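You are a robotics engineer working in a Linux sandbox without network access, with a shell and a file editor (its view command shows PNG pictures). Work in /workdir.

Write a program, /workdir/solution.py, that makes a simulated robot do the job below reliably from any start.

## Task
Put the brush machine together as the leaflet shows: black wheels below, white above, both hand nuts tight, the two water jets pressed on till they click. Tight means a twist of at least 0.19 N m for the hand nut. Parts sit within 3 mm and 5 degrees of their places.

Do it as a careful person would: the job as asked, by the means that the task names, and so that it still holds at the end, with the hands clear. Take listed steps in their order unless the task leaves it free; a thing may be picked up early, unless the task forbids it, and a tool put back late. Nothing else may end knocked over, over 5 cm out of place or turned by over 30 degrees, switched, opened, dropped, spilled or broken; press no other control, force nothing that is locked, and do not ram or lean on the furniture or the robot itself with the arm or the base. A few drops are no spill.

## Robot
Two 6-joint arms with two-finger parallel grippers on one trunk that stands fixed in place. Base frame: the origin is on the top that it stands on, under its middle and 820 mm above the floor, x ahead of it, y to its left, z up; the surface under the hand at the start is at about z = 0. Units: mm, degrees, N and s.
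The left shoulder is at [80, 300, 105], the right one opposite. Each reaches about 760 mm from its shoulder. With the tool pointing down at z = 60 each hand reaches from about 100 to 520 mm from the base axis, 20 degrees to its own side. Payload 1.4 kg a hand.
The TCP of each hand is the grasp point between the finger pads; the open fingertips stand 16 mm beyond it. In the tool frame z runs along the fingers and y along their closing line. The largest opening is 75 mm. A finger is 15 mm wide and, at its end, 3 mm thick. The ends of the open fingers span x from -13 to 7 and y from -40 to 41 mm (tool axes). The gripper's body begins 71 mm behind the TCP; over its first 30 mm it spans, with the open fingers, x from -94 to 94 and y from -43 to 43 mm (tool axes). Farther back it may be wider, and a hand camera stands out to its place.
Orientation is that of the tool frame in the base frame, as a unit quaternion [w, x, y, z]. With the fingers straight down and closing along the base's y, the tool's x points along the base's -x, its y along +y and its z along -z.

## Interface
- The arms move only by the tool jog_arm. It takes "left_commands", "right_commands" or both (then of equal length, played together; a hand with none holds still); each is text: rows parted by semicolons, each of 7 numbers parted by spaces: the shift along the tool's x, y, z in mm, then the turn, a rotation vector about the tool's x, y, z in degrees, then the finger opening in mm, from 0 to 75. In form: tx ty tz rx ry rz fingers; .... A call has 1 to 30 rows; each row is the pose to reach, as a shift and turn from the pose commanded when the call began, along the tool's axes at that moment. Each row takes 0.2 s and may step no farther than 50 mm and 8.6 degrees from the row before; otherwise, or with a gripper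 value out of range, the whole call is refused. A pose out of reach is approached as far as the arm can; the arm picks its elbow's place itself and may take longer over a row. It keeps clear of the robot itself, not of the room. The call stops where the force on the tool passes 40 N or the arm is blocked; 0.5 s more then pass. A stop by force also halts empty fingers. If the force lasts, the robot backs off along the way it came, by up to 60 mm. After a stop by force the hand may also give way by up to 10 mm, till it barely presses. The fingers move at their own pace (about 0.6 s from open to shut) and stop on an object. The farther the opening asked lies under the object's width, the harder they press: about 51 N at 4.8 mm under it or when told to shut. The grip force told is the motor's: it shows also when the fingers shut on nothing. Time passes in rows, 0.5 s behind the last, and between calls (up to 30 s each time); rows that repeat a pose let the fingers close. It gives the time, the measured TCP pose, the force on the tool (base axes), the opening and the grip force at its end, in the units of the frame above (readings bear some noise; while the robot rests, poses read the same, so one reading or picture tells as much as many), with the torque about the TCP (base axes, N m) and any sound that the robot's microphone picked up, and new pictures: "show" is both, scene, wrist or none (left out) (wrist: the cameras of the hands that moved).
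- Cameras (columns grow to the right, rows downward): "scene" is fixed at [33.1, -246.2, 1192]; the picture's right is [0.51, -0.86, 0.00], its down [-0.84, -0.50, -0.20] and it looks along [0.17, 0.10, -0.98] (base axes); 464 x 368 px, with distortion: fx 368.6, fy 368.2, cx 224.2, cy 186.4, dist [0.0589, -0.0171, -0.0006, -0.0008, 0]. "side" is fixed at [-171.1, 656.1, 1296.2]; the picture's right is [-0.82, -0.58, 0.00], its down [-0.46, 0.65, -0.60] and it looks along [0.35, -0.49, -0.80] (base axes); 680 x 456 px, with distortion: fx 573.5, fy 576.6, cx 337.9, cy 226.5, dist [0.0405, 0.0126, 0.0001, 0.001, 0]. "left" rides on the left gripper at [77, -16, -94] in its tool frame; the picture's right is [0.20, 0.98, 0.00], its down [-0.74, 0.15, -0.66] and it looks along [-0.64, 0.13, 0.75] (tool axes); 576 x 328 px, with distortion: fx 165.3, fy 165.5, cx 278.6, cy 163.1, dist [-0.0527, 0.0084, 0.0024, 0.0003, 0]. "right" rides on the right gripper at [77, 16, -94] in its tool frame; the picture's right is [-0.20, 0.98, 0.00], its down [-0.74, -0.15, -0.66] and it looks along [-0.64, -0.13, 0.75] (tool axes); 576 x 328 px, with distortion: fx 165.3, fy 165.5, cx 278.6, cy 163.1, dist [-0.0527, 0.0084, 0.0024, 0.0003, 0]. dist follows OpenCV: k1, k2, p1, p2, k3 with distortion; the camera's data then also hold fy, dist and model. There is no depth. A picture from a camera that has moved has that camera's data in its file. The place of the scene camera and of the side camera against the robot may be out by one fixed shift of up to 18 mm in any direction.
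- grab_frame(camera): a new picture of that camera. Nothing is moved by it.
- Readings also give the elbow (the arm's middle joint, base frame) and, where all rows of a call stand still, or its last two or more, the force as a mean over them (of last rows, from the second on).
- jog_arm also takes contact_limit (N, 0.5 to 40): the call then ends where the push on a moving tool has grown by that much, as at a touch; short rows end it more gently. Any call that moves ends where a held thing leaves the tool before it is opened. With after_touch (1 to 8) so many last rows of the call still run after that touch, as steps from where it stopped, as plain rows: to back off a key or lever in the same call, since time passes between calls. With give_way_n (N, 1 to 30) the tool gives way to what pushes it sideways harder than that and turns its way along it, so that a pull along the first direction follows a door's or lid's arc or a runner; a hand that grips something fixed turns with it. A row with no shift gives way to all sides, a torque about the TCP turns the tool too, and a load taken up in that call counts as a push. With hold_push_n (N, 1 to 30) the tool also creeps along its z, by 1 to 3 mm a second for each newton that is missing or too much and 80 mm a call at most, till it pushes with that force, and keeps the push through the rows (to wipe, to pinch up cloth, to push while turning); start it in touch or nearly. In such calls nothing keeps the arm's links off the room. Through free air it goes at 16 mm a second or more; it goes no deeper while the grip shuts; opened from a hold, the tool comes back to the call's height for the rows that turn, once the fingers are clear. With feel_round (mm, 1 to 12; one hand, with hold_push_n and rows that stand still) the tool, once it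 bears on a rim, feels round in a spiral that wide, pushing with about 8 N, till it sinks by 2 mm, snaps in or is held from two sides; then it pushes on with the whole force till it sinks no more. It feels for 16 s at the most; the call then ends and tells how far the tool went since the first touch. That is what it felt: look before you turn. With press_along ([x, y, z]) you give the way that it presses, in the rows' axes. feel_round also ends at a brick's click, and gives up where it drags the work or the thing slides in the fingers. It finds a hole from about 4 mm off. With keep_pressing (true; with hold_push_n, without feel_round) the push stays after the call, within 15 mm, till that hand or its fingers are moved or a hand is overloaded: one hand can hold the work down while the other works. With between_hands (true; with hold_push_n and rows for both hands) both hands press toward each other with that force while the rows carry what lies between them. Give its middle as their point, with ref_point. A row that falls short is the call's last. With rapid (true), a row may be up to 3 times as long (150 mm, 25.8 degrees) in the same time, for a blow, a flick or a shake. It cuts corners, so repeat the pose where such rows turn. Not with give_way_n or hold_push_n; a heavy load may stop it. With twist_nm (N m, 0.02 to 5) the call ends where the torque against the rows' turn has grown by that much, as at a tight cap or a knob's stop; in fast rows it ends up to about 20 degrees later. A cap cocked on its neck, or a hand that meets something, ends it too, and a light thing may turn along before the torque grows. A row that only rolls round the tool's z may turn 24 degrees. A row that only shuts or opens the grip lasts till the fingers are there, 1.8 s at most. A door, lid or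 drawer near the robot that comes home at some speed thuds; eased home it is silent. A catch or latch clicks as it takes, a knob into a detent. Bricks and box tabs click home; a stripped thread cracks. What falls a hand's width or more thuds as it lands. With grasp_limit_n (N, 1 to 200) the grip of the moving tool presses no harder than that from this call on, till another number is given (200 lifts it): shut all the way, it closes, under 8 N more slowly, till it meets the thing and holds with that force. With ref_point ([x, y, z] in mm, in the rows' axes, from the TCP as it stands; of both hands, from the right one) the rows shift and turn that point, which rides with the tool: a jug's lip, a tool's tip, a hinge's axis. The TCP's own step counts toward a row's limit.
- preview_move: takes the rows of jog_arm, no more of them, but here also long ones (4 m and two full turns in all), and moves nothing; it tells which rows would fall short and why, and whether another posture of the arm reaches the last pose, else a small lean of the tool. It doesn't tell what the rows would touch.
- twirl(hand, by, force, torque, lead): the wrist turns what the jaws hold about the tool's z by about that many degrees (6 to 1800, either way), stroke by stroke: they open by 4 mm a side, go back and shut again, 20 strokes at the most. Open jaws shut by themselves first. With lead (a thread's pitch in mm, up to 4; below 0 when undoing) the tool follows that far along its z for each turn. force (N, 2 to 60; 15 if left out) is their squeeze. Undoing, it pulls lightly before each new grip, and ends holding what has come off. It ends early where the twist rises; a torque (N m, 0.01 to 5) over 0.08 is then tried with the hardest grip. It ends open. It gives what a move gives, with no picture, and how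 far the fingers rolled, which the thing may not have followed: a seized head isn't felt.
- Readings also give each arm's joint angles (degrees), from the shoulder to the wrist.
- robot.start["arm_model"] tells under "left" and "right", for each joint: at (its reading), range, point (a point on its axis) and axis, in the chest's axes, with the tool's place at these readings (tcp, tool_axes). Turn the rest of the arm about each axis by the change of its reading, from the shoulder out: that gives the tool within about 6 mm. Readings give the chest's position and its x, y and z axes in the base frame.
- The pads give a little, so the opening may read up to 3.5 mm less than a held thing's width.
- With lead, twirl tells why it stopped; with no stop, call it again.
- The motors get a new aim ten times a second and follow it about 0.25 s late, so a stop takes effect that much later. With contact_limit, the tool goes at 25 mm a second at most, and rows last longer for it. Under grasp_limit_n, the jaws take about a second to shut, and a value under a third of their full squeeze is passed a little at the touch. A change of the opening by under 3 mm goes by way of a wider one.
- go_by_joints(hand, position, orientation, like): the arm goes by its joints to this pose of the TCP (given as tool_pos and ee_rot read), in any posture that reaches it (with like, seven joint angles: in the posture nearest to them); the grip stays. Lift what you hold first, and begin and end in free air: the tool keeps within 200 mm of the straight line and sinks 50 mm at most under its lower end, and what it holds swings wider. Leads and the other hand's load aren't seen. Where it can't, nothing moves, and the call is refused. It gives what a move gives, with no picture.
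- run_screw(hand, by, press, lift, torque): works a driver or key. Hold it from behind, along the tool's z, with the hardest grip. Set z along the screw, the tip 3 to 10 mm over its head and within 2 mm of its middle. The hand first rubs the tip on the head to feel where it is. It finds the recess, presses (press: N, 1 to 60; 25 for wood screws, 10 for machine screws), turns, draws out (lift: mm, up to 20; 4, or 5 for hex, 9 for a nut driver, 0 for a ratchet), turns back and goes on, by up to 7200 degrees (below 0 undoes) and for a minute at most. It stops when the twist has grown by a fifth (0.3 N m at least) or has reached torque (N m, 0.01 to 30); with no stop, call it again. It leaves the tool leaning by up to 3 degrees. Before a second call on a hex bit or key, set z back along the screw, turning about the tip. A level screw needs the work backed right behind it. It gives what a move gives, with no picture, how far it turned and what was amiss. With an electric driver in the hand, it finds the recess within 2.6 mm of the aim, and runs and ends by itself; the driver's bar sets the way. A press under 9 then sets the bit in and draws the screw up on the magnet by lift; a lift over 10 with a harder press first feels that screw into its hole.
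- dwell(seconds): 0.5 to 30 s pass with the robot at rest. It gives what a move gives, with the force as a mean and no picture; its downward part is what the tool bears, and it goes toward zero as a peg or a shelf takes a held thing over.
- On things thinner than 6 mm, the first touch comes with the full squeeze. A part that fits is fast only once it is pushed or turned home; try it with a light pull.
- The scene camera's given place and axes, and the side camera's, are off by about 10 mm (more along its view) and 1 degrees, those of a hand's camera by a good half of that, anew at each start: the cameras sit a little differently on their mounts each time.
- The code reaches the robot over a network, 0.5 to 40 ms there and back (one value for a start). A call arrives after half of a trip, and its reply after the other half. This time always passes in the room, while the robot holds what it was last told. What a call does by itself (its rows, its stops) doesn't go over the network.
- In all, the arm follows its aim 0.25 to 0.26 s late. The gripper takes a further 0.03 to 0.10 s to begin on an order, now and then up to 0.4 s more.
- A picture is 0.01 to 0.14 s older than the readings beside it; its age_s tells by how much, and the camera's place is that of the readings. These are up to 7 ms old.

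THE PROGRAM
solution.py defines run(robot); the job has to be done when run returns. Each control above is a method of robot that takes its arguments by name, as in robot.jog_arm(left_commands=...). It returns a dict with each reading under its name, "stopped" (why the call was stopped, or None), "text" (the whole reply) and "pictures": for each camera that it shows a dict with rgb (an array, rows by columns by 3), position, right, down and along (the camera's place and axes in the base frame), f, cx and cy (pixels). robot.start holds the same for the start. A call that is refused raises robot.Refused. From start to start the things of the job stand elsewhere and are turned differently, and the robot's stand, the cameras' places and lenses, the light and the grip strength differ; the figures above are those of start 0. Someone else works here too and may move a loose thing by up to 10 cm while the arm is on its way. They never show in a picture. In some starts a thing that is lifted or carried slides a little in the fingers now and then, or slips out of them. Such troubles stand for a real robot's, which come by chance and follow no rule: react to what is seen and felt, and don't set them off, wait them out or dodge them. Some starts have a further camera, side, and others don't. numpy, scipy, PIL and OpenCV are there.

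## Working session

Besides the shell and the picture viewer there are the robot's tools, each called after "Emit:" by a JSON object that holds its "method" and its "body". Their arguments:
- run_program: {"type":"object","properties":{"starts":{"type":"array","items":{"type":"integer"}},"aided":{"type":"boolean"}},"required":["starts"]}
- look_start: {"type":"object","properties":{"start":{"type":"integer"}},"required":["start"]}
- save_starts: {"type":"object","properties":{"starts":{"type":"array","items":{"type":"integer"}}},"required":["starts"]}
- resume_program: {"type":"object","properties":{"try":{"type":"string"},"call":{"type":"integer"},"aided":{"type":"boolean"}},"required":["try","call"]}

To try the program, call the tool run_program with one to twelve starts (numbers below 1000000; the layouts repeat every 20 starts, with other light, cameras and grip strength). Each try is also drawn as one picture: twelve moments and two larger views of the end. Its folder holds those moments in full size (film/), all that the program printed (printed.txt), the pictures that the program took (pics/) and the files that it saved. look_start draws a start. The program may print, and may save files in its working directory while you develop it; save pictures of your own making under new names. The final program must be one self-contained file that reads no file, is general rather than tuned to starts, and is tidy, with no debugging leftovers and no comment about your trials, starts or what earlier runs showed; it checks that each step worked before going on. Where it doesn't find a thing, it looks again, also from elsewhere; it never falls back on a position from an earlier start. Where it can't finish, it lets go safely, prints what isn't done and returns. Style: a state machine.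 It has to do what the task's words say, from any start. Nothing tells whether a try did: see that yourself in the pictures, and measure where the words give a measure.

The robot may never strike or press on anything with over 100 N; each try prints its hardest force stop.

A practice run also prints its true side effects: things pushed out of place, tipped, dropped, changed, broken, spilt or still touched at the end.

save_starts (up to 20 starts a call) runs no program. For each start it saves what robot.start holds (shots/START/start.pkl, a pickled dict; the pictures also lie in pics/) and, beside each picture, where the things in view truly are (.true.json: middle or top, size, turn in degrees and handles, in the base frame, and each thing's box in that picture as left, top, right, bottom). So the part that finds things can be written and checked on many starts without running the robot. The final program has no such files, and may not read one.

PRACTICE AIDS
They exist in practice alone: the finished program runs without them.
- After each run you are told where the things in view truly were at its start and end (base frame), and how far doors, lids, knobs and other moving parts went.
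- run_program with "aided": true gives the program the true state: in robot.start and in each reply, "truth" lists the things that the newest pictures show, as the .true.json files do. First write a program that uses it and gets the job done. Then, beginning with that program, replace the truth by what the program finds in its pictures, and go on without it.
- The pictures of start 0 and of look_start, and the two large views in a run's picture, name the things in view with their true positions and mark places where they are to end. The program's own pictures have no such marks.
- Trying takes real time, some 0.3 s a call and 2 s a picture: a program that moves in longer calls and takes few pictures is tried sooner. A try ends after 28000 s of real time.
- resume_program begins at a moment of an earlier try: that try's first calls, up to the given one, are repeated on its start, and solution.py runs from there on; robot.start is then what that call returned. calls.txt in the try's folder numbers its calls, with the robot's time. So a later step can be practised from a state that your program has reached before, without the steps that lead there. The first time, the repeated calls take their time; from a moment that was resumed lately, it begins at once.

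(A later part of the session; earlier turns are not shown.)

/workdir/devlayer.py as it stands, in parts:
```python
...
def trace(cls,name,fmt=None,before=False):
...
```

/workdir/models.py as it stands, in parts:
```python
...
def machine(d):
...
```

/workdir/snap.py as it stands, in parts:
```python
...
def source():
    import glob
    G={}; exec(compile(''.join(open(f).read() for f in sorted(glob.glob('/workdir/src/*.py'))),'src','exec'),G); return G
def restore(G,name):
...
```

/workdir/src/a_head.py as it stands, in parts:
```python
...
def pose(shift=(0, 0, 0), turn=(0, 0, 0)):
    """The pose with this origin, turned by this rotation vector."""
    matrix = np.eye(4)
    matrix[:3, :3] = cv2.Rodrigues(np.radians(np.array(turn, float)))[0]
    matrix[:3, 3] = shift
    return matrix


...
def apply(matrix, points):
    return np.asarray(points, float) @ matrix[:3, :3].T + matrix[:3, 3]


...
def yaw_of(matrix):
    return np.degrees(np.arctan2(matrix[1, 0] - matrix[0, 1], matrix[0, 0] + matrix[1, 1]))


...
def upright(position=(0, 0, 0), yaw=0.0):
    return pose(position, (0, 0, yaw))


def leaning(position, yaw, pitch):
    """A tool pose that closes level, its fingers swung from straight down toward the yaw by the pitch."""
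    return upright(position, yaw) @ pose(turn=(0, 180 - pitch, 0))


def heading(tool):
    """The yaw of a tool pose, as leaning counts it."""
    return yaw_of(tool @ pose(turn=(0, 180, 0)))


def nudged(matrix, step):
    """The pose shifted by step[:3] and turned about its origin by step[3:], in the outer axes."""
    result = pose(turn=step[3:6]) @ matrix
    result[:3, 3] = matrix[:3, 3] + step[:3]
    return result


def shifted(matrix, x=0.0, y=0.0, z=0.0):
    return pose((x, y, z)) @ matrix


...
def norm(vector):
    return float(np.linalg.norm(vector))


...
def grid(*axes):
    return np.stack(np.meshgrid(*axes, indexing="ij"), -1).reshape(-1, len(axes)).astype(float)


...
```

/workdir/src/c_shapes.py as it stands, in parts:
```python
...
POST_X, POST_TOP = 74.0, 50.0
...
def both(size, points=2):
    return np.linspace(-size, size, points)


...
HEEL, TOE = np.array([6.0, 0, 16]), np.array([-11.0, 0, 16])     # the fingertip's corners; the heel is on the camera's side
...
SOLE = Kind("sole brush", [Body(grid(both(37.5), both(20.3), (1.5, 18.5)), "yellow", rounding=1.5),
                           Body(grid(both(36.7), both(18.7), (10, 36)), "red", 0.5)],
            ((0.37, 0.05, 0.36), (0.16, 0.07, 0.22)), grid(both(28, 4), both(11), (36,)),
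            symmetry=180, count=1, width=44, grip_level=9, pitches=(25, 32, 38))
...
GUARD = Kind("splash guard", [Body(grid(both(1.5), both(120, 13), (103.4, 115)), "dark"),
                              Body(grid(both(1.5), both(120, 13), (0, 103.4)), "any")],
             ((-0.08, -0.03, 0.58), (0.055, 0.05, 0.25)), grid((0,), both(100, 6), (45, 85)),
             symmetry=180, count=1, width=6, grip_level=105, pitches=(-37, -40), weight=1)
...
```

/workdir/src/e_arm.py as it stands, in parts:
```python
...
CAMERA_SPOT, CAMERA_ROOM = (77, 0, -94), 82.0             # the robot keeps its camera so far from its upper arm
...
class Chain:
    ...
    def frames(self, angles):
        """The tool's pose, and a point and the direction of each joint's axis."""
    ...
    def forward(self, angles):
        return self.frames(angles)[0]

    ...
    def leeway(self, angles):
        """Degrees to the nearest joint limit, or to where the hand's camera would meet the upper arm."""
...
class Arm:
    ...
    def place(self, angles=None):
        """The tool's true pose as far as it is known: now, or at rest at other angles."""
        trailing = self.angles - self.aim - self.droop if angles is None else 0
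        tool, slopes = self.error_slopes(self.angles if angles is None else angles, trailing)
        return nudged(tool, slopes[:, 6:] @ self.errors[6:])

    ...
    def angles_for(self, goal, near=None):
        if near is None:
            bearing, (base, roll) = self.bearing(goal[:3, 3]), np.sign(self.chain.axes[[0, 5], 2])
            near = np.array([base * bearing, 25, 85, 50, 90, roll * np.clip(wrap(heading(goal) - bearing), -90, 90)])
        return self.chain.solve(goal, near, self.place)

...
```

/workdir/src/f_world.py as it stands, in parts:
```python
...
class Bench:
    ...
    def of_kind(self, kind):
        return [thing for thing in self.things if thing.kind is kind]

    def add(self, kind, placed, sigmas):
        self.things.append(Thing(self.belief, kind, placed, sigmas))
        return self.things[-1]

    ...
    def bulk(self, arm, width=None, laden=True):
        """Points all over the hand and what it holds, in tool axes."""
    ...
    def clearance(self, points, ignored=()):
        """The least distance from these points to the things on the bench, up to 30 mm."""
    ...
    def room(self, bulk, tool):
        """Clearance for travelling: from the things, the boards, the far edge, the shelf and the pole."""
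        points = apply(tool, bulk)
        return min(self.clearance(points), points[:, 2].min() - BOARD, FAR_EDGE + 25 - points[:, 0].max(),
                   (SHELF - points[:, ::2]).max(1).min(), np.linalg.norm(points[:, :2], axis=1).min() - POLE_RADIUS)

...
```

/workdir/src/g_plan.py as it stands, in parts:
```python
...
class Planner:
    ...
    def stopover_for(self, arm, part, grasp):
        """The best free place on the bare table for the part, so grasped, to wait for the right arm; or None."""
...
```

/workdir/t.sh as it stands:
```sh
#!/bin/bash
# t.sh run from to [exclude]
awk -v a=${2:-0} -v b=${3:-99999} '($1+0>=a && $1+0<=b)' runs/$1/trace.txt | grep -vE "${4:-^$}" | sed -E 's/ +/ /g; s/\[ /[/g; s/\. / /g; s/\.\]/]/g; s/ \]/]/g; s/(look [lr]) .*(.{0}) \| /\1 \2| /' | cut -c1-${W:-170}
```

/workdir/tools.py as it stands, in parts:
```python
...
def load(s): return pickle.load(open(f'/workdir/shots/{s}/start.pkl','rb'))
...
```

```bash
cd /workdir && export OMP_NUM_THREADS=1 OPENBLAS_NUM_THREADS=1; cat > d1.py <<'E'
from snap import *
G=source(); globals().update({k:v for k,v in G.items() if not k.startswith('__')}); np.set_printoptions(precision=0,suppress=True,linewidth=200)
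J=restore(G,'011_start45_120'); b=J.bench; P=J.planner
s=b.of_kind(SOLE)[0]; print(s.place()[:3,3],yaw_of(s.place()), b.right.errors[:6])
a=b.right
for pitch in (-30,-15,0,6,14,22,30,38):
  for yaw in (0,180):
    g=upright(yaw=yaw)@leaning((-3.5,0,SOLE.grip_level),0,pitch)@pose(-HEEL); T=s.place()@g
    q=a.angles_for(T); q2=a.angles_for(shifted(T,z=45))
    pts=apply(T,b.bulk(a,SOLE.opening))
    near=min((b.clearance(pts,[t for t in b.things if t is not u]),u.kind.name) for u in b.things if u is not s)
    print(pitch,yaw,'head %.0f'%heading(T),q,'%.0f %.0f'%(a.chain.leeway(q),a.chain.leeway(q2)),near,'xmax %.0f'%pts[:,0].max(), P.stopover_for(a,s,g) is not None)
J=restore(G,'011_start54_298'); b=J.bench; a=b.left
print(a.angles,a.chain.leeway(a.angles),a.errors[:6]); T=a.chain.forward(a.angles); pts=apply(T,b.bulk(a)); r=np.linalg.norm(pts[:,:2]-a.stand[:2],axis=1)
for z in range(40,260,20):
    m=(pts[:,2]>z)&(pts[:,2]<z+20)
    if m.any(): print(z,r[m].min().round(),pts[m][r[m].argmin()])
print(a.chain.frames(a.angles)[1], b.room(b.bulk(a),a.place()))
E
timeout 300 python3 d1.py
```

```text
Traceback (most recent call last):
  File "/workdir/d1.py", line 4, in <module>
    s=b.of_kind(SOLE)[0]; print(s.place()[:3,3],yaw_of(s.place()), b.right.errors[:6])
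      ~~~~~~~~~~~~~~~^^^
IndexError: list index out of range
```

```bash
cd /workdir && export OMP_NUM_THREADS=1 OPENBLAS_NUM_THREADS=1; W=200 ./t.sh 011_start45 108 126 '!! None' | cut -c1-190; sed -i "s/^s=b.of_kind(SOLE)\[0\];/s=b.add(SOLE,upright((454,-340,12)),[.3]*6);/" d1.py; timeout 300 python3 d1.py
```

```text
109 218 > verify
110 218 look r | macbas[-1.8 -4.2 -0.2] y-0.2
110 218 > choose
110 218 plan solbru right direct True at [421.5 -365.6 12.2] head 0 pitch 25 q [-10 16 108 36 86 -12]
110 218 > pick
113 230 settle [-0.7 0.3 -1.2 -0.1 0 -0.1] droop [0.7 -2.1 5.6 -1.7 0.7 0]
114 230 look r | solbru[-37.8 -26 0.2] y-0.4 macbas[-1.8 -4.2 -0.2] y-0.2
114 230 TROUBLE pick: the sole brush is not where it was
114 230 > recover
116 232 fingers 60.0 F[-0.5 0.1 0.5] w60.2
118 236 > choose
118 236 > search
120 238 look r | macbas[-1.8 -4.2 -0.2] y-0.2
120 238 find sole brush [453.7 -342.1 12] [-2.3 -4.1 0] y-0.1
120 238 look r | macbas[-1.8 -4.2 -0.2] y-0.2
120 238 > choose
120 238 TROUBLE choose: the sole brush cannot be taken from where it seems to be
120 238 > recover
120 238 > choose
120 238 > search
123 244 look r | macbas[-1.8 -4.2 -0.2] y-0.2
123 244 find sole brush [453.4 -342 12] [-2.6 -4 0] y-0.3
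123 244 look r | macbas[-1.8 -4.2 -0.1] y-0.2
123 244 > choose
123 244 TROUBLE choose: the sole brush cannot be taken from where it seems to be
123 244 > recover
123 244 > choose
123 244 > search
126 247 look r | macbas[-1.8 -4.2 -0.1] y-0.2
126 247 find sole brush [452.9 -341.9 12] [-3.1 -3.9 0] y-0.3
126 247 look r | macbas[-1.8 -4.3 -0.1] y-0.2
126 247 > choose
126 247 TROUBLE choose: the sole brush cannot be taken from where it seems to be
126 247 > recover
126 247 > choose
126 247 > search
[ 454. -340.   12.] 0.0 [ 0. -0.  0. -5. -1.  3.]
-30 0 head 0 None -90 -90 (np.float64(-1.0174670069377498), 'splash guard') xmax 632 False
-30 180 head 180 [ -6.   7. 135.  13.  88. 172.] -54 -54 (np.float64(-23.892788062965337), 'machine base') xmax 491 False
-15 0 head 0 None -90 -90 (np.float64(-0.8177668825331921), 'splash guard') xmax 589 False
-15 180 head 180 [ -5.  13. 118.  40.  89. 172.] -54 -54 (np.float64(-9.881750990117581), 'machine base') xmax 527 False
0 0 head 0 [-4. 48. 58. 79. 90. -7.] 9 -2 (np.float64(-1.4876250710400427), 'splash guard') xmax 546 True
0 180 head 180 [ -5.  24.  97.  64.  91. 172.] -54 -54 (np.float64(-7.841175751589958), 'machine base') xmax 559 True
6 0 head 0 [-4. 40. 70. 68. 90. -7.] 20 10 (np.float64(0.5257840236254196), 'splash guard') xmax 538 True
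6 180 head 180 [ -4.  29.  88.  73.  91. 173.] -55 -55 (np.float64(-7.855215956452355), 'machine base') xmax 570 True
14 0 head 0 [-5. 32. 84. 55. 89. -7.] 33 23 (np.float64(-2.395439054593126), 'machine base') xmax 524 True
14 180 head 180 [ -4.  37.  75.  86.  92. 173.] -55 -55 (np.float64(-7.444249165385216), 'machine base') xmax 582 True
22 0 head 0 [-5. 24. 96. 42. 89. -7.] 46 36 (np.float64(-7.080496512662307), 'machine base') xmax 509 True
22 180 head 180 [ -4.  47.  59. 100.  92. 173.] -55 -55 (np.float64(-3.7313389800183785), 'machine base') xmax 592 True
30 0 head 0 [ -5.  18. 107.  30.  88.  -7.] 58 48 (np.float64(-11.553331291331574), 'machine base') xmax 493 True
30 180 head 180 [ -4.  60.  37. 118.  93. 174.] -56 -90 (np.float64(-0.9729061275937738), 'machine base') xmax 600 True
38 0 head 0 [ -6.  12. 118.  17.  87.  -7.] 57 59 (np.float64(-15.53403328028179), 'machine base') xmax 476 True
38 180 head 180 None -90 -90 (np.float64(-0.7202146499978426), 'splash guard') xmax 605 True
[ 19. -27. 143.  83. 132. 111.] 4.793464396037891 [ 0. -0.  0. -1. -1.  5.]
40 108.0 [152. 356.  56.]
60 96.0 [148. 338.  74.]
80 82.0 [140. 316.  98.]
100 64.0 [124. 300. 114.]
120 65.0 [125. 291. 122.]
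140 67.0 [127. 294. 142.]
160 68.0 [129. 297. 161.]
180 74.0 [132. 319. 183.]
200 86.0 [135. 342. 206.]
220 99.0 [158. 282. 226.]
240 102.0 [149. 250. 255.]
[[ 60. 300.  64.]
 [ 79. 293. 105.]
 [-32. 332. 341.]
 [200. 251. 286.]
 [212. 247. 203.]
 [176. 285. 191.]] 30.0
```

```bash
cd /workdir && export OMP_NUM_THREADS=1 OPENBLAS_NUM_THREADS=1; cat > moves.py <<'E'
import glob,pickle,numpy as np,re,os
for f in sorted(glob.glob('runs/0*')):
    if not os.path.exists(f+'/trace.txt') or not os.path.exists(f+'/log.pkl'): continue
    ns=[(int(l.split()[0]),l.strip()) for l in open(f+'/trace.txt') if 'TROUBLE pick' in l and 'is not where it was' in l and 'guard' not in l]
    if not ns: continue
    D=pickle.load(open(f+'/log.pkl','rb')); L=D['log']; T0=D['start'].get('truth')
    if not T0: continue
    for n,l in ns:
        name=l.split('the ')[1].split(' is')[0].split()
        seen=[t for nm,k,e in L[n-1:n+8] for t in e.get('truth') or [] if all(w in t['name'] for w in name)]
        old=[t for t in T0 if all(w in t['name'] for w in name)]
        out=set()
        for t in seen:
            o=min(old,key=lambda o:np.linalg.norm(np.subtract(o['centre'],t['centre']))); d=np.subtract(t['centre'],o['centre'])
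            if 8<np.linalg.norm(d)<130: out.add('%s -> %s d %.0f dz %.0f dyaw %.0f'%(o['centre'][:2],t['centre'][:2],np.linalg.norm(d[:2]),d[2],t['yaw']-o['yaw']))
        print(f[5:],n,' '.join(name),sorted(out)[:2])
E
timeout 550 python3 moves.py
```

```text
008_start10 77 splash pan []
008_start2 75 black wheel []
008_start2 102 black wheel []
008_start2 317 hand nut ['[267.0, -476.0] -> [244.0, -457.0] d 30 dz 0 dyaw 87']
008_start2 338 hand nut ['[267.0, -476.0] -> [244.0, -457.0] d 30 dz 0 dyaw 87', '[267.0, -556.0] -> [253.0, -546.0] d 17 dz 0 dyaw 50']
008_start2 361 hand nut ['[267.0, -476.0] -> [244.0, -457.0] d 30 dz 0 dyaw 87', '[267.0, -556.0] -> [250.0, -533.0] d 29 dz 0 dyaw 46']
008_start3 56 black wheel ['[313.0, 386.0] -> [306.0, 348.0] d 39 dz 0 dyaw 5']
008_start8 134 white wheel []
008_start9 221 clamp disc ['[331.0, -376.0] -> [314.0, -379.0] d 17 dz 0 dyaw 39']
009_start4 175 water jet []
009_start4 190 water jet []
009_start4 300 water jet []
009_start4 341 water jet []
009_start4 410 water jet []
009_start9 491 clamp disc []
010_start21 273 black wheel []
010_start21 291 black wheel []
010_start21 309 black wheel []
010_start23 525 clamp disc []
010_start23 698 hand nut ['[267.0, -476.0] -> [337.0, -516.0] d 81 dz 0 dyaw -1']
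010_start25 268 black wheel []
010_start28 269 black wheel []
010_start30 257 black wheel []
010_start30 270 black wheel []
010_start41 259 black wheel []
010_start41 277 black wheel []
011_start40 322 black wheel ['[366.0, 286.0] -> [432.0, 248.0] d 76 dz 0 dyaw 2']
011_start43 142 water jet ['[242.0, 191.0] -> [282.0, 190.0] d 40 dz 0 dyaw 6']
011_start44 57 splash pan ['[443.0, 335.0] -> [450.0, 305.0] d 31 dz 0 dyaw 0']
011_start45 114 sole brush ['[424.0, -361.0] -> [456.0, -338.0] d 39 dz 0 dyaw 0']
011_start49 56 splash pan ['[439.0, 337.0] -> [428.0, 294.0] d 44 dz 0 dyaw 1']
011_start61 178 water jet ['[277.0, 265.0] -> [304.0, 309.0] d 52 dz 0 dyaw 30']
```

```bash
cd /workdir && export OMP_NUM_THREADS=1 OPENBLAS_NUM_THREADS=1; cat > g5.py <<'E'
from snap import *
G=source(); globals().update({k:v for k,v in G.items() if not k.startswith('__')}); np.set_printoptions(precision=0,suppress=True,linewidth=200)
for name in ('011_start62_927','011_start61_870','011_start48_848'):
  J=restore(G,name); b=J.bench; a=b.right; g=b.of_kind(GUARD)[0]; print(name,a.errors[:6],g.place()[:3,3])
  for pitch,off in ((-37,-85),(-34,-85),(-34,-60),(-31,-85)):
    print(' pitch',pitch,off)
    for nm,base in (('pick',upright(g.place()[:3,3],90)),('seat',b.machine.place()@upright((POST_X,0,0),-90))):
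      s=''
      for h in ((0,26,45) if nm=='pick' else (0,25,55,65)):
        s+=' | h%d:'%h
        for lean in (0,3,6,9,12):
            T=nudged(base,(0,0,h,0,-lean,0))@leaning((off,0,105),0,pitch)@pose(-TOE)
            q=a.angles_for(T); s+=' %.0f'%a.chain.leeway(q)+('/%.0f'%q[2] if nm=='pick' and h==0 and q is not None else '')
      print('  ',nm,s)
E
timeout 300 python3 g5.py
cat > body.py <<'E'
import glob,pickle,os
from snap import *
G=source(); globals().update({k:v for k,v in G.items() if not k.startswith('__')}); np.set_printoptions(precision=0,suppress=True,linewidth=200)
KEY=grid((-90,5),both(45),(-100,-65)); rec=[]
for f in sorted(glob.glob('runs/0[01]*')):
    if not os.path.exists(f+'/log.pkl'): continue
    D=pickle.load(open(f+'/log.pkl','rb'))
    for n,(nm,k,e) in enumerate(D['log']):
        for h,sy in (('left',300),('right',-300)):
            if nm=='jog_arm' and h+'_commands' in k and h+'_tool_pos' in e:
                w,x,y,z=e[h+'_ee_rot']; T=pose(e[h+'_tool_pos'],Rotation.from_quat([x,y,z,w]).as_rotvec(degrees=True))
                P=apply(T,np.vstack([KEY,CAMERA_SPOT]))-(60,sy,0); P[:,2]=np.maximum(P[:,2]-110,0); d=np.linalg.norm(P,axis=1)
                msg=[v for kk,v in e.items() if 'reach' in kk]
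                if msg: print(f,n+1,h,d[:8].min().round(),d[8].round(),msg[0][:90])
                else: rec.append((d[:8].min(),d[8]))
rec=np.array(rec); print(np.sort(rec[:,0])[:20],np.sort(rec[:,1])[:20])
E
timeout 500 python3 body.py
```

```text
011_start62_927 [ 0.  0.  0. -7.  0. -2.] [ 515. -472.   12.]
 pitch -37 -85
   pick  | h0: -0/30 10/45 13/56 13/64 13/71 | h26: -90 2 11 13 13 | h45: -90 -9 6 13 13
   seat  | h0: 4 9 12 11 11 | h25: -3 3 8 11 11 | h55: -12 -6 0 5 11 | h65: -16 -9 -3 3 8
 pitch -34 -85
   pick  | h0: -7/18 7/41 13/53 13/62 12/69 | h26: -90 -3 8 13 12 | h45: -90 -90 2 11 12
   seat  | h0: 1 7 11 11 10 | h25: -6 0 6 11 11 | h55: -16 -9 -2 3 9 | h65: -21 -12 -5 0 6
 pitch -34 -60
   pick  | h0: -5/26 6/44 14/55 16/63 16/71 | h26: -90 -2 8 15 16 | h45: -90 -90 1 10 16
   seat  | h0: -1 5 10 15 15 | h25: -8 -2 3 9 14 | h55: -18 -11 -5 1 6 | h65: -23 -14 -8 -2 4
 pitch -31 -85
   pick  | h0: -90 3/36 12/49 12/59 12/67 | h26: -90 -90 5 12 12 | h45: -90 -90 -3 8 12
   seat  | h0: -1 5 10 10 10 | h25: -8 -2 4 9 10 | h55: -20 -12 -5 1 6 | h65: -28 -16 -8 -2 4
011_start61_870 [-0. -0. -0. -2. -3.  6.] [ 519. -468.   12.]
 pitch -37 -85
   pick  | h0: 7/46 7/56 6/64 6/72 6/78 | h26: 2 7 6 6 6 | h45: -8 6 6 6 6
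   seat  | h0: 11 16 17 17 17 | h25: 5 10 15 17 17 | h55: -3 2 7 12 17 | h65: -7 -1 5 10 15
 pitch -34 -85
   pick  | h0: 6/42 6/53 6/62 6/70 6/77 | h26: -2 6 6 6 6 | h45: -90 2 6 6 6
   seat  | h0: 9 14 16 16 16 | h25: 3 8 13 16 16 | h55: -7 -1 5 10 15 | h65: -10 -4 2 7 12
 pitch -34 -60
   pick  | h0: 6/44 10/55 10/63 9/71 9/78 | h26: -3 7 10 9 9 | h45: -90 1 9 9 9
   seat  | h0: 7 12 17 21 20 | h25: 0 6 10 15 20 | h55: -9 -3 3 8 13 | h65: -12 -6 -0 5 10
 pitch -31 -85
   pick  | h0: 4/37 6/50 6/60 5/68 5/75 | h26: -90 5 6 5 5 | h45: -90 -3 6 5 5
   seat  | h0: 7 12 16 15 15 | h25: -0 5 10 15 15 | h55: -10 -3 2 8 13 | h65: -14 -7 -1 5 10
011_start48_848 [-0.  0. -0. -2. -0. -3.] [ 516. -469.   12.]
 pitch -37 -85
   pick  | h0: 13/48 14/58 13/66 13/73 13/79 | h26: 6 14 13 13 13 | h45: -2 9 13 13 13
   seat  | h0: 10 10 10 9 9 | h25: 5 10 10 9 9 | h55: -3 3 8 9 9 | h65: -6 -0 5 9 9
 pitch -34 -85
   pick  | h0: 10/44 13/55 13/63 13/71 13/77 | h26: 1 11 13 13 13 | h45: -90 5 13 13 13
   seat  | h0: 9 9 9 9 8 | h25: 3 8 9 9 8 | h55: -6 0 5 9 8 | h65: -9 -3 3 8 8
 pitch -34 -60
   pick  | h0: 9/47 17/57 17/65 16/72 16/79 | h26: 1 10 17 16 16 | h45: -10 4 12 16 16
   seat  | h0: 7 12 13 13 13 | h25: 1 6 11 13 13 | h55: -8 -2 3 8 13 | h65: -11 -5 0 5 10
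 pitch -31 -85
   pick  | h0: 7/39 13/51 13/61 12/68 12/75 | h26: -5 7 13 12 12 | h45: -90 0 10 12 12
   seat  | h0: 7 9 8 8 8 | h25: 1 6 8 8 8 | h55: -9 -3 3 8 8 | h65: -13 -6 0 5 8Traceback (most recent call last):
  File "/workdir/body.py", line 8, in <module>
    for n,(nm,k,e) in enumerate(D['log']):
          ^^^^^^^^
ValueError: too many values to unpack (expected 3)
```

```bash
cd /workdir && export OMP_NUM_THREADS=1 OPENBLAS_NUM_THREADS=1; sed -i "s#glob.glob('runs/0\[01\]\*')#glob.glob('runs/00[6-9]*')+glob.glob('runs/01*')#" body.py; timeout 500 python3 body.py
```

```text
runs/008_start1 212 right 154.0 99.0 row 22 (row 22: the arm would meet the robot's body; short by 11.0 mm and 2.0 degrees)
runs/008_start1 214 right 154.0 100.0 row 1 (row 1: the arm would meet the robot's body; short by 36.0 mm and 4.0 degrees)
runs/008_start1 215 right 154.0 100.0 row 1 (row 1: the arm would meet the robot's body; short by 31.0 mm and 4.0 degrees)
runs/008_start1 217 right 153.0 100.0 row 1 (row 1: the arm would meet the robot's body; short by 36.0 mm and 5.0 degrees)
runs/008_start1 220 right 172.0 138.0 row 3 (row 3: joint 4 at its end (1 is at the shoulder); short by 32.0 mm and 3.0 degrees)
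runs/008_start1 221 right 171.0 139.0 row 1 (row 1: joint 4 at its end (1 is at the shoulder); short by 27.0 mm and 3.0 degrees)
runs/008_start2 278 right 163.0 91.0 row 15 (row 15: the arm would meet the robot's body; short by 4.0 mm and 1.0 degrees)
runs/008_start2 279 right 164.0 93.0 row 1 (row 1: the arm would meet the robot's body; short by 38.0 mm and 4.0 degrees)
runs/008_start2 280 right 164.0 93.0 row 1 (row 1: the arm would meet the robot's body; short by 33.0 mm and 3.0 degrees)
runs/008_start2 282 right 164.0 93.0 row 1 (row 1: the arm would meet the robot's body; short by 36.0 mm and 4.0 degrees)
runs/008_start2 284 right 164.0 93.0 row 1 (row 1: the arm would meet the robot's body; short by 34.0 mm and 3.0 degrees)
runs/008_start2 285 right 164.0 93.0 row 1 (row 1: the arm would meet the robot's body; short by 36.0 mm and 1.0 degrees)
runs/008_start3 206 right 167.0 96.0 row 22 (row 22: the arm would meet the robot's body; short by 3.0 mm and 1.0 degrees)
runs/008_start3 208 right 167.0 97.0 row 1 (row 1: the arm would meet the robot's body; short by 37.0 mm and 4.0 degrees)
runs/008_start3 209 right 167.0 97.0 row 1 (row 1: the arm would meet the robot's body; short by 29.0 mm and 3.0 degrees)
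runs/008_start3 211 right 167.0 96.0 row 1 (row 1: the arm would meet the robot's body; short by 36.0 mm and 3.0 degrees)
runs/008_start3 213 right 167.0 96.0 row 1 (row 1: the arm would meet the robot's body; short by 31.0 mm and 3.0 degrees)
runs/008_start3 214 right 167.0 96.0 row 1 (row 1: the arm would meet the robot's body; short by 38.0 mm and 0.0 degrees)
runs/008_start8 207 right 164.0 96.0 row 22 (row 22: the arm would meet the robot's body; short by 13.0 mm and 3.0 degrees)
runs/008_start8 209 right 164.0 97.0 row 1 (row 1: the arm would meet the robot's body; short by 37.0 mm and 5.0 degrees)
runs/008_start8 210 right 164.0 97.0 row 1 (row 1: the arm would meet the robot's body; short by 36.0 mm and 5.0 degrees)
runs/008_start8 212 right 164.0 97.0 row 1 (row 1: the arm would meet the robot's body; short by 38.0 mm and 4.0 degrees)
runs/008_start8 215 right 175.0 153.0 row 3 (row 3: joint 4 at its end (1 is at the shoulder); short by 16.0 mm and 2.0 degrees)
runs/008_start8 216 right 173.0 154.0 row 1 (row 1: joint 4 at its end (1 is at the shoulder); short by 40.0 mm and 6.0 degrees)
runs/008_start9 149 right 275.0 203.0 row 1 (row 1: the arm can't take that pose from this posture; short by 0.0 mm and 4.0 degr
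runs/009_start2 113 left 387.0 394.0 row 1 (row 1: the arm can't take that pose from this posture; short by 0.0 mm and 3.0 degr
runs/009_start4 164 right 204.0 139.0 row 1 (row 1: the arm would meet the robot's body; short by 12.0 mm and 3.0 degrees)
runs/009_start4 169 right 134.0 72.0 row 2 (row 2: the arm would meet the robot's body; short by 6.0 mm and 1.0 degrees)
runs/011_start49 648 right 328.0 304.0 row 1 (row 1: the arm can't take that pose from this posture; short by 0.0 mm and 3.0 degr
runs/011_start54 297 left 65.0 127.0 row 6 (row 6: the arm would meet the robot's body; short by 4.0 mm and 0.0 degrees)
[121. 121. 122. 122. 122. 123. 123. 123. 123. 123. 124. 124. 125. 125. 126. 126. 126. 126. 127. 127.] [ 71.  91.  93.  96.  97.  97.  97. 100. 100. 101. 101. 101. 102. 102. 103. 103. 104. 105. 106. 106.]
```

```bash
cd /workdir && W=200 ./t.sh 011_start44 883 959 '!! None' | cut -c1-175
```

```text
883 1923 retrace MOVED splgua
883 1923 look l | macbas[-2.5 -2.6 -0.1] y-0.4
884 1923 look l | macbas[-2.5 -2.6 -0.1] y-0.4
885 1923 look r | macbas[-2.5 -2.6 -0.1] y-0.4
887 1932 settle [-0.6 0.1 2.7 0.1 -0.1 -0] droop [0.7 -1.5 0.2 2.8 -3.4 0.8]
888 1932 look l | macbas[-2.5 -2.6 -0.1] y-0.4
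889 1932 look r | macbas[-2.5 -2.6 -0.1] y-0.4
891 1940 settle [-0.5 -0.2 -0.9 -0.1 -0 0.1] droop [0.8 -2.2 5.5 -1.4 -2.8 -0.3]
892 1940 look l | macbas[-2.5 -2.6 -0.1] y-0.4
893 1940 look r | macbas[-2.5 -2.6 -0.1] y-0.4
895 1949 settle [0.2 -0.3 -2.9 -0.3 0.3 -0.1] droop [0.8 -1.1 1.9 1.8 -1.5 0.4]
896 1949 look l | macbas[-2.5 -2.6 -0.1] y-0.4
897 1949 look r | macbas[-2.5 -2.6 -0.1] y-0.4
899 1958 settle [-0.1 -0.7 -3.8 -0.1 0.4 0.1] droop [-0.4 -1 7.6 -0.4 -2.1 -1.3]
900 1958 look l | macbas[-2.5 -2.6 -0.1] y-0.4
901 1958 look r | macbas[-2.5 -2.6 -0.1] y-0.4
901 1958 > lower
902 1960 lower to 39.3 h 49.4 off [1.7 0.2 49.4 -0.2 -2.8 0.1] F[-7.4 1.4 -3.9] w5.7 T[427 -167 189] y90.0 t3
903 1962 lower to 39.3 {'push': 2} h 47.3 off [1.9 -0.1 47.3 -0.3 -2.6 0.1] F[0.2 1.9 5.7] w5.7 T[427 -167 188] y90.0 t3
904 1963 lower to 47.3 h 48.3 off [1.8 0.9 48.3 -0.2 -2.9 0.2] F[7.4 0.1 4.7] w5.7 T[427 -167 188] y90.0 t3
905 1963 look l | macbas[-2.5 -2.6 -0.1] y-0.4
906 1963 look r | macbas[-2.5 -2.6 -0.1] y-0.4
908 1970 lower to 41.6 h 47.1 off [0.6 -0.5 47.1 -0.3 -1.9 -0.2] F[-7.8 -0.3 -7.6] w5.7 T[426 -167 188] y90.0 t3
908 1970 stir to 47.6 (2, 4) h 47.1 off [0.6 -0.5 47.1 -0.3 -1.9 -0.2] F[-7.8 -0.3 -7.6] w5.7 T[426 -167 188] y90.0 t3
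909 1972 lower to 35.1 h 45.0 off [1.8 1.3 45 0.2 -2.5 -0] F[3.8 1.5 7] w5.7 T[427 -166 187] y90.0 t3
910 1973 lower to 35.1 {'push': 2} h 43.9 off [1.3 1.5 43.9 0.3 -2.4 0.1] F[-0.8 1.1 5.9] w5.7 T[426 -166 186] y90.0 t3
911 1974 lower to 43.9 h 44.8 off [1.2 2 44.8 0.2 -2.5 0.2] F[6 -0.8 3.6] w5.7 T[426 -166 186] y90.0 t3
912 1974 look l | macbas[-2.5 -2.6 -0.1] y-0.4
913 1974 look r | macbas[-2.5 -2.6 -0.1] y-0.4
915 1982 lower to 33.5 h 37.9 off [0.7 -8.8 37.9 -1.9 -0.9 -0.3] F[-4.8 -0.2 -2.6] w5.7 T[428 -175 181] y90.0 t5
915 1982 stir to 44.3 (3.5, 5.5) h 37.9 off [0.7 -8.8 37.9 -1.9 -0.9 -0.3] F[-4.8 -0.2 -2.6] w5.7 T[428 -175 181] y90.0 t5
916 1984 lower to 25.9 h 33.2 off [2.6 -5.8 33.2 -1.5 -1.4 -0.5] F[5.9 -0.7 6.7] w5.7 T[429 -175 179] y89.0 t6
917 1985 lower to 25.9 {'push': 2} h 32.3 off [2.8 -6.7 32.3 -1.5 -1.4 -0.6] F[0.3 0.8 7.1] w5.7 T[429 -175 178] y89.0 t6
918 1986 lower to 32.3 h 35.9 off [0.5 -4.2 35.9 -1.3 -0.6 -0.3] F[-8.4 -1.2 -7.5] w5.7 T[428 -174 181] y90.0 t6
919 1986 retrace MOVED splgua
919 1986 look l | macbas[-2.5 -2.6 -0.1] y-0.4
920 1986 look r | macbas[-2.5 -2.6 -0.1] y-0.4
920 1986 TROUBLE lower: the splash guard has missed its guide
920 1986 > recover
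922 1990 lower to 53.9 (0,) h 44.6 off [3.1 -14.6 44.6 -3.1 -0.9 -1] F[2.8 -0.7 -0.3] w5.7 T[429 -176 184] y89.0 t3
923 1992 lower to 53.9 (-4,) h 54.2 off [4 -12 54.2 -2.3 -2.5 -0.8] F[-1.4 -3 -5.9] w5.7 T[429 -176 193] y89.0 t4
924 1994 lower to 65.0 (0,) h 62.4 off [2.6 1.5 62.4 -0.5 -3.6 -0.2] F[8.1 -0.5 2.3] w5.7 T[427 -164 201] y90.0 t3
924 1994 > bring
928 1997 look l | macbas[-2.5 -2.6 -0.1] y-0.4
929 1997 look l | macbas[-2.5 -2.6 -0.1] y-0.4
930 1997 look r | macbas[-2.5 -2.6 -0.1] y-0.4
932 2006 settle [0.3 1 1.9 -0.2 -0.2 0.3] droop [0.8 1.1 -8.3 6.4 -0.1 -0.9]
933 2006 look l | macbas[-2.5 -2.6 -0.1] y-0.4
934 2006 look r | macbas[-2.5 -2.6 -0.1] y-0.4
936 2015 settle [0.1 -0.8 -4.2 -0.2 0.7 -0.2] droop [0.3 4.4 6.5 -2 0.2 -0.4]
937 2015 look l | macbas[-2.5 -2.6 -0.1] y-0.4
938 2015 look r | macbas[-2.5 -2.6 -0.1] y-0.4
940 2023 settle [-1.1 0.8 1.1 0.1 0.1 0.1] droop [0.9 3.3 2.4 -0.7 -0.9 -0.2]
941 2023 look l | macbas[-2.5 -2.6 -0.1] y-0.4
942 2023 look r | macbas[-2.5 -2.6 -0.1] y-0.4
942 2023 > lower
943 2026 lower to 43.9 h 45.1 off [0.3 -0.1 45.1 -0.1 -0.5 0.1] F[-4.2 1.4 -1.5] w5.7 T[428 -166 184] y90.0 t0
944 2027 lower to 33.1 h 27.8 off [0.5 -0.2 27.8 -0.2 0.4 -0.2] F[8.3 -0.6 2] w5.7 T[429 -165 167] y90.0 t1
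945 2029 lower to 15.8 h 13.3 off [0.6 -1 13.3 -0.2 0.5 -0.1] F[7.8 2.3 3.3] w5.7 T[428 -165 152] y90.0 t1
946 2031 lower to 1.3 h 0.4 off [0.2 0.5 0.4 0.1 -0.1 -0.1] F[5.4 0.7 1.5] w5.7 T[428 -165 140] y90.0 t0
947 2031 look l | macbas[-2.5 -2.6 -0.1] y-0.4
948 2031 look r | macbas[-2.5 -2.6 -0.1] y-0.4
948 2031 > release
949 2033 fingers 34.0 F[6.9 1.5 2.4] w34.7
950 2034 > verify
951 2034 look l | macbas[-2.5 -2.6 -0.1] y-0.4
951 2034 > choose
951 2034 > inspect
954 2046 look r | macbas[-2.5 -2.6 -0.1] y-0.4
956 2049 look r | macbas[-2.5 -2.6 -0.1] y-0.4
958 2052 look r | macbas[-2.5 -2.6 -0.1] y-0.4
958 2052 > finish
959 2059 TROUBLE The brush machine is together.
959 2059 cpu 124
```

```bash
cd /workdir && for r in runs/011_start*; do echo $r $(grep -h "  plan " $r/trace.txt | sed -E 's/ +/ /g' | awk '{for(i=1;i<=NF;i++) if($i=="pitch") p=$(i+1); for(i=1;i<=NF;i++) if($i=="head") h=$(i+1); printf "%s:%s%s%s/%s ", substr($4,1,3), substr($5,1,1), ($7=="True"?"":"*"), p, h}' | cut -c1-330); done; W=200 ./t.sh 011_start62 14 45 '!! None' | cut -c1-150
```

```text
runs/011_start40 spl:l*14/1 spl:r32/90 sol:r25/-0 wat:r34/60 wat:r22/70 wat:l34/-60 bla:l44/14 bla:l*14/-0 bla:l*14/-15 bla:r38/65 spa:l44/-30 spa:l*14/-15 spa:r32/65 whi:r32/-30 whi:r32/-30 cla:r32/-15 cla:r32/0 han:r40/-30 han:r36/-30 spl:r37/90
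runs/011_start42 spl:l*14/1 spl:r38/90 sol:r25/-0 wat:r34/75 wat:l34/-60 bla:l44/15 bla:l*14/0 bla:r38/55 spa:l44/-30 spa:l*14/45 spa:r32/65 whi:r38/-30 whi:r38/-30 cla:r32/-15 cla:r32/0 han:r40/-30 han:r36/-30 spl:r40/90 spl:r40/90 spl:r40/88 spl:r40/89 spl:r40/88 spl:r40/89 spl:r40/89 spl:r40/88
runs/011_start43 spl:l*14/4 spl:r32/90 sol:r25/-0 wat:r28/75 wat:r34/60 wat:r34/75 bla:r44/60 bla:l*14/16 bla:r38/65 spa:r44/75 spa:l*14/-15 spa:r32/65 whi:r32/-30 whi:r32/-30 cla:r32/-15 cla:r32/0 han:r40/-30 han:r36/-30 spl:r40/90 spl:r40/90 spl:r40/89 spl:r40/90 spl:r40/90
runs/011_start44 spl:l*14/-1 spl:l*14/-1 spl:r32/90 sol:r25/-0 wat:r34/75 wat:l34/-75 bla:l44/45 bla:l*14/-0 bla:r38/55 spa:l44/-30 spa:l*14/-30 spa:r32/60 whi:r32/-30 whi:r32/-30 cla:r32/-15 cla:r32/0 han:r40/-30 han:r36/-30 spl:r37/90
runs/011_start45 spl:l*14/2 spl:r32/90 sol:r25/0
runs/011_start48 spl:l*14/-1 spl:r32/90 spl:r32/91 sol:r25/-0 wat:r34/60 wat:l34/30 bla:l44/16 bla:l*14/-0 bla:r38/55 spa:l44/75 spa:l*14/0 spa:r32/60 whi:r32/-30 whi:r32/-30 cla:r32/-15 cla:r32/-0 han:r40/-30 han:r36/-30 spl:r40/90 spl:r40/90 spl:r40/90 spl:r40/91 spl:r40/91 spl:r40/91 spl:r40/91 spl:r40/91 spl:r40/91
runs/011_start49 spl:l*14/1 spl:l*14/1 spl:r32/90 sol:r25/0 wat:r34/75 wat:r34/75 bla:l44/-0 bla:r44/60 spa:l44/-30 spa:l*14/60 spa:r32/60 whi:r32/-15 whi:r32/-30 cla:r32/-15 cla:r32/0 han:r40/-30 han:r36/-30 spl:r37/90
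runs/011_start50 spl:l*14/-4 spl:r32/90 sol:r25/-0 wat:r34/75 wat:l34/45 bla:l44/15 bla:l*14/1 bla:r38/55 spa:l44/75 spa:l*14/30 spa:r32/60 whi:r32/-30 whi:r32/-30 cla:r32/-15 cla:r32/-0 han:r40/-30 han:r36/-30 spl:r40/90 spl:r40/90 spl:r40/89 spl:r40/89 spl:r40/90
runs/011_start54 spl:l*14/8 spl:r32/90 sol:r25/-0 wat:r28/60 wat:r34/75 bla:l44/45 bla:r44/60 spa:l44/90
runs/011_start61 spl:l*14/4 spl:r32/90 sol:r25/1 wat:l28/-31 wat:r34/60 wat:l34/-30 bla:l44/14 bla:l*14/1 bla:r38/25 spa:l44/75 spa:l*14/-15 spa:r32/65 whi:r32/-15 whi:r32/-30 cla:r32/-15 cla:r32/-0 han:r40/-29 han:r36/-29 spl:r40/90 spl:r40/90 spl:r40/90 spl:r40/90 spl:r40/90 spl:r40/89 spl:r40/89 spl:r40/89 spl:r40/89
runs/011_start62 spl:l*14/1 spl:r38/90 sol:r25/-0 wat:r34/75 wat:l34/-60 bla:l44/16 bla:l*14/-0 bla:r38/55 spa:l44/-30 spa:l*14/45 spa:r32/65 whi:r38/-30 whi:r38/-30 cla:r32/-15 cla:r32/0 han:r40/-31 han:r36/-30 spl:r40/90 spl:r40/88 spl:r40/88 spl:r40/88 spl:r40/89 spl:r40/88 spl:r40/88 spl:r40/89 spl:r40/88
18 22 fingers 75.0 F[-5.6 -0.8 -6] w74.9
20 24 fingers 45 F[-5.2 -1.9 -6] w44.9
22 25 fingers 20 F[-5 -1.2 -5] w20.1
24 26 fingers 75.0 F[-4.4 -1 -5.5] w74.9
25 26 calibrate_camera [-14.9 5.7 8.6 -0 -0.2 -0.2]
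26 29 > locate
28 33 look r | 
31 47 look l | 
34 56 look r | 
37 64 look l | 
37 64 TROUBLE locate: the machine base is not in sight
37 64 > locate
42 75 look r | 
42 75 look r | macbas[-1.1 -20 -0.5] y-3.3
44 82 look r | macbas[-0.7 -11.9 -0.5] y-1.6
```

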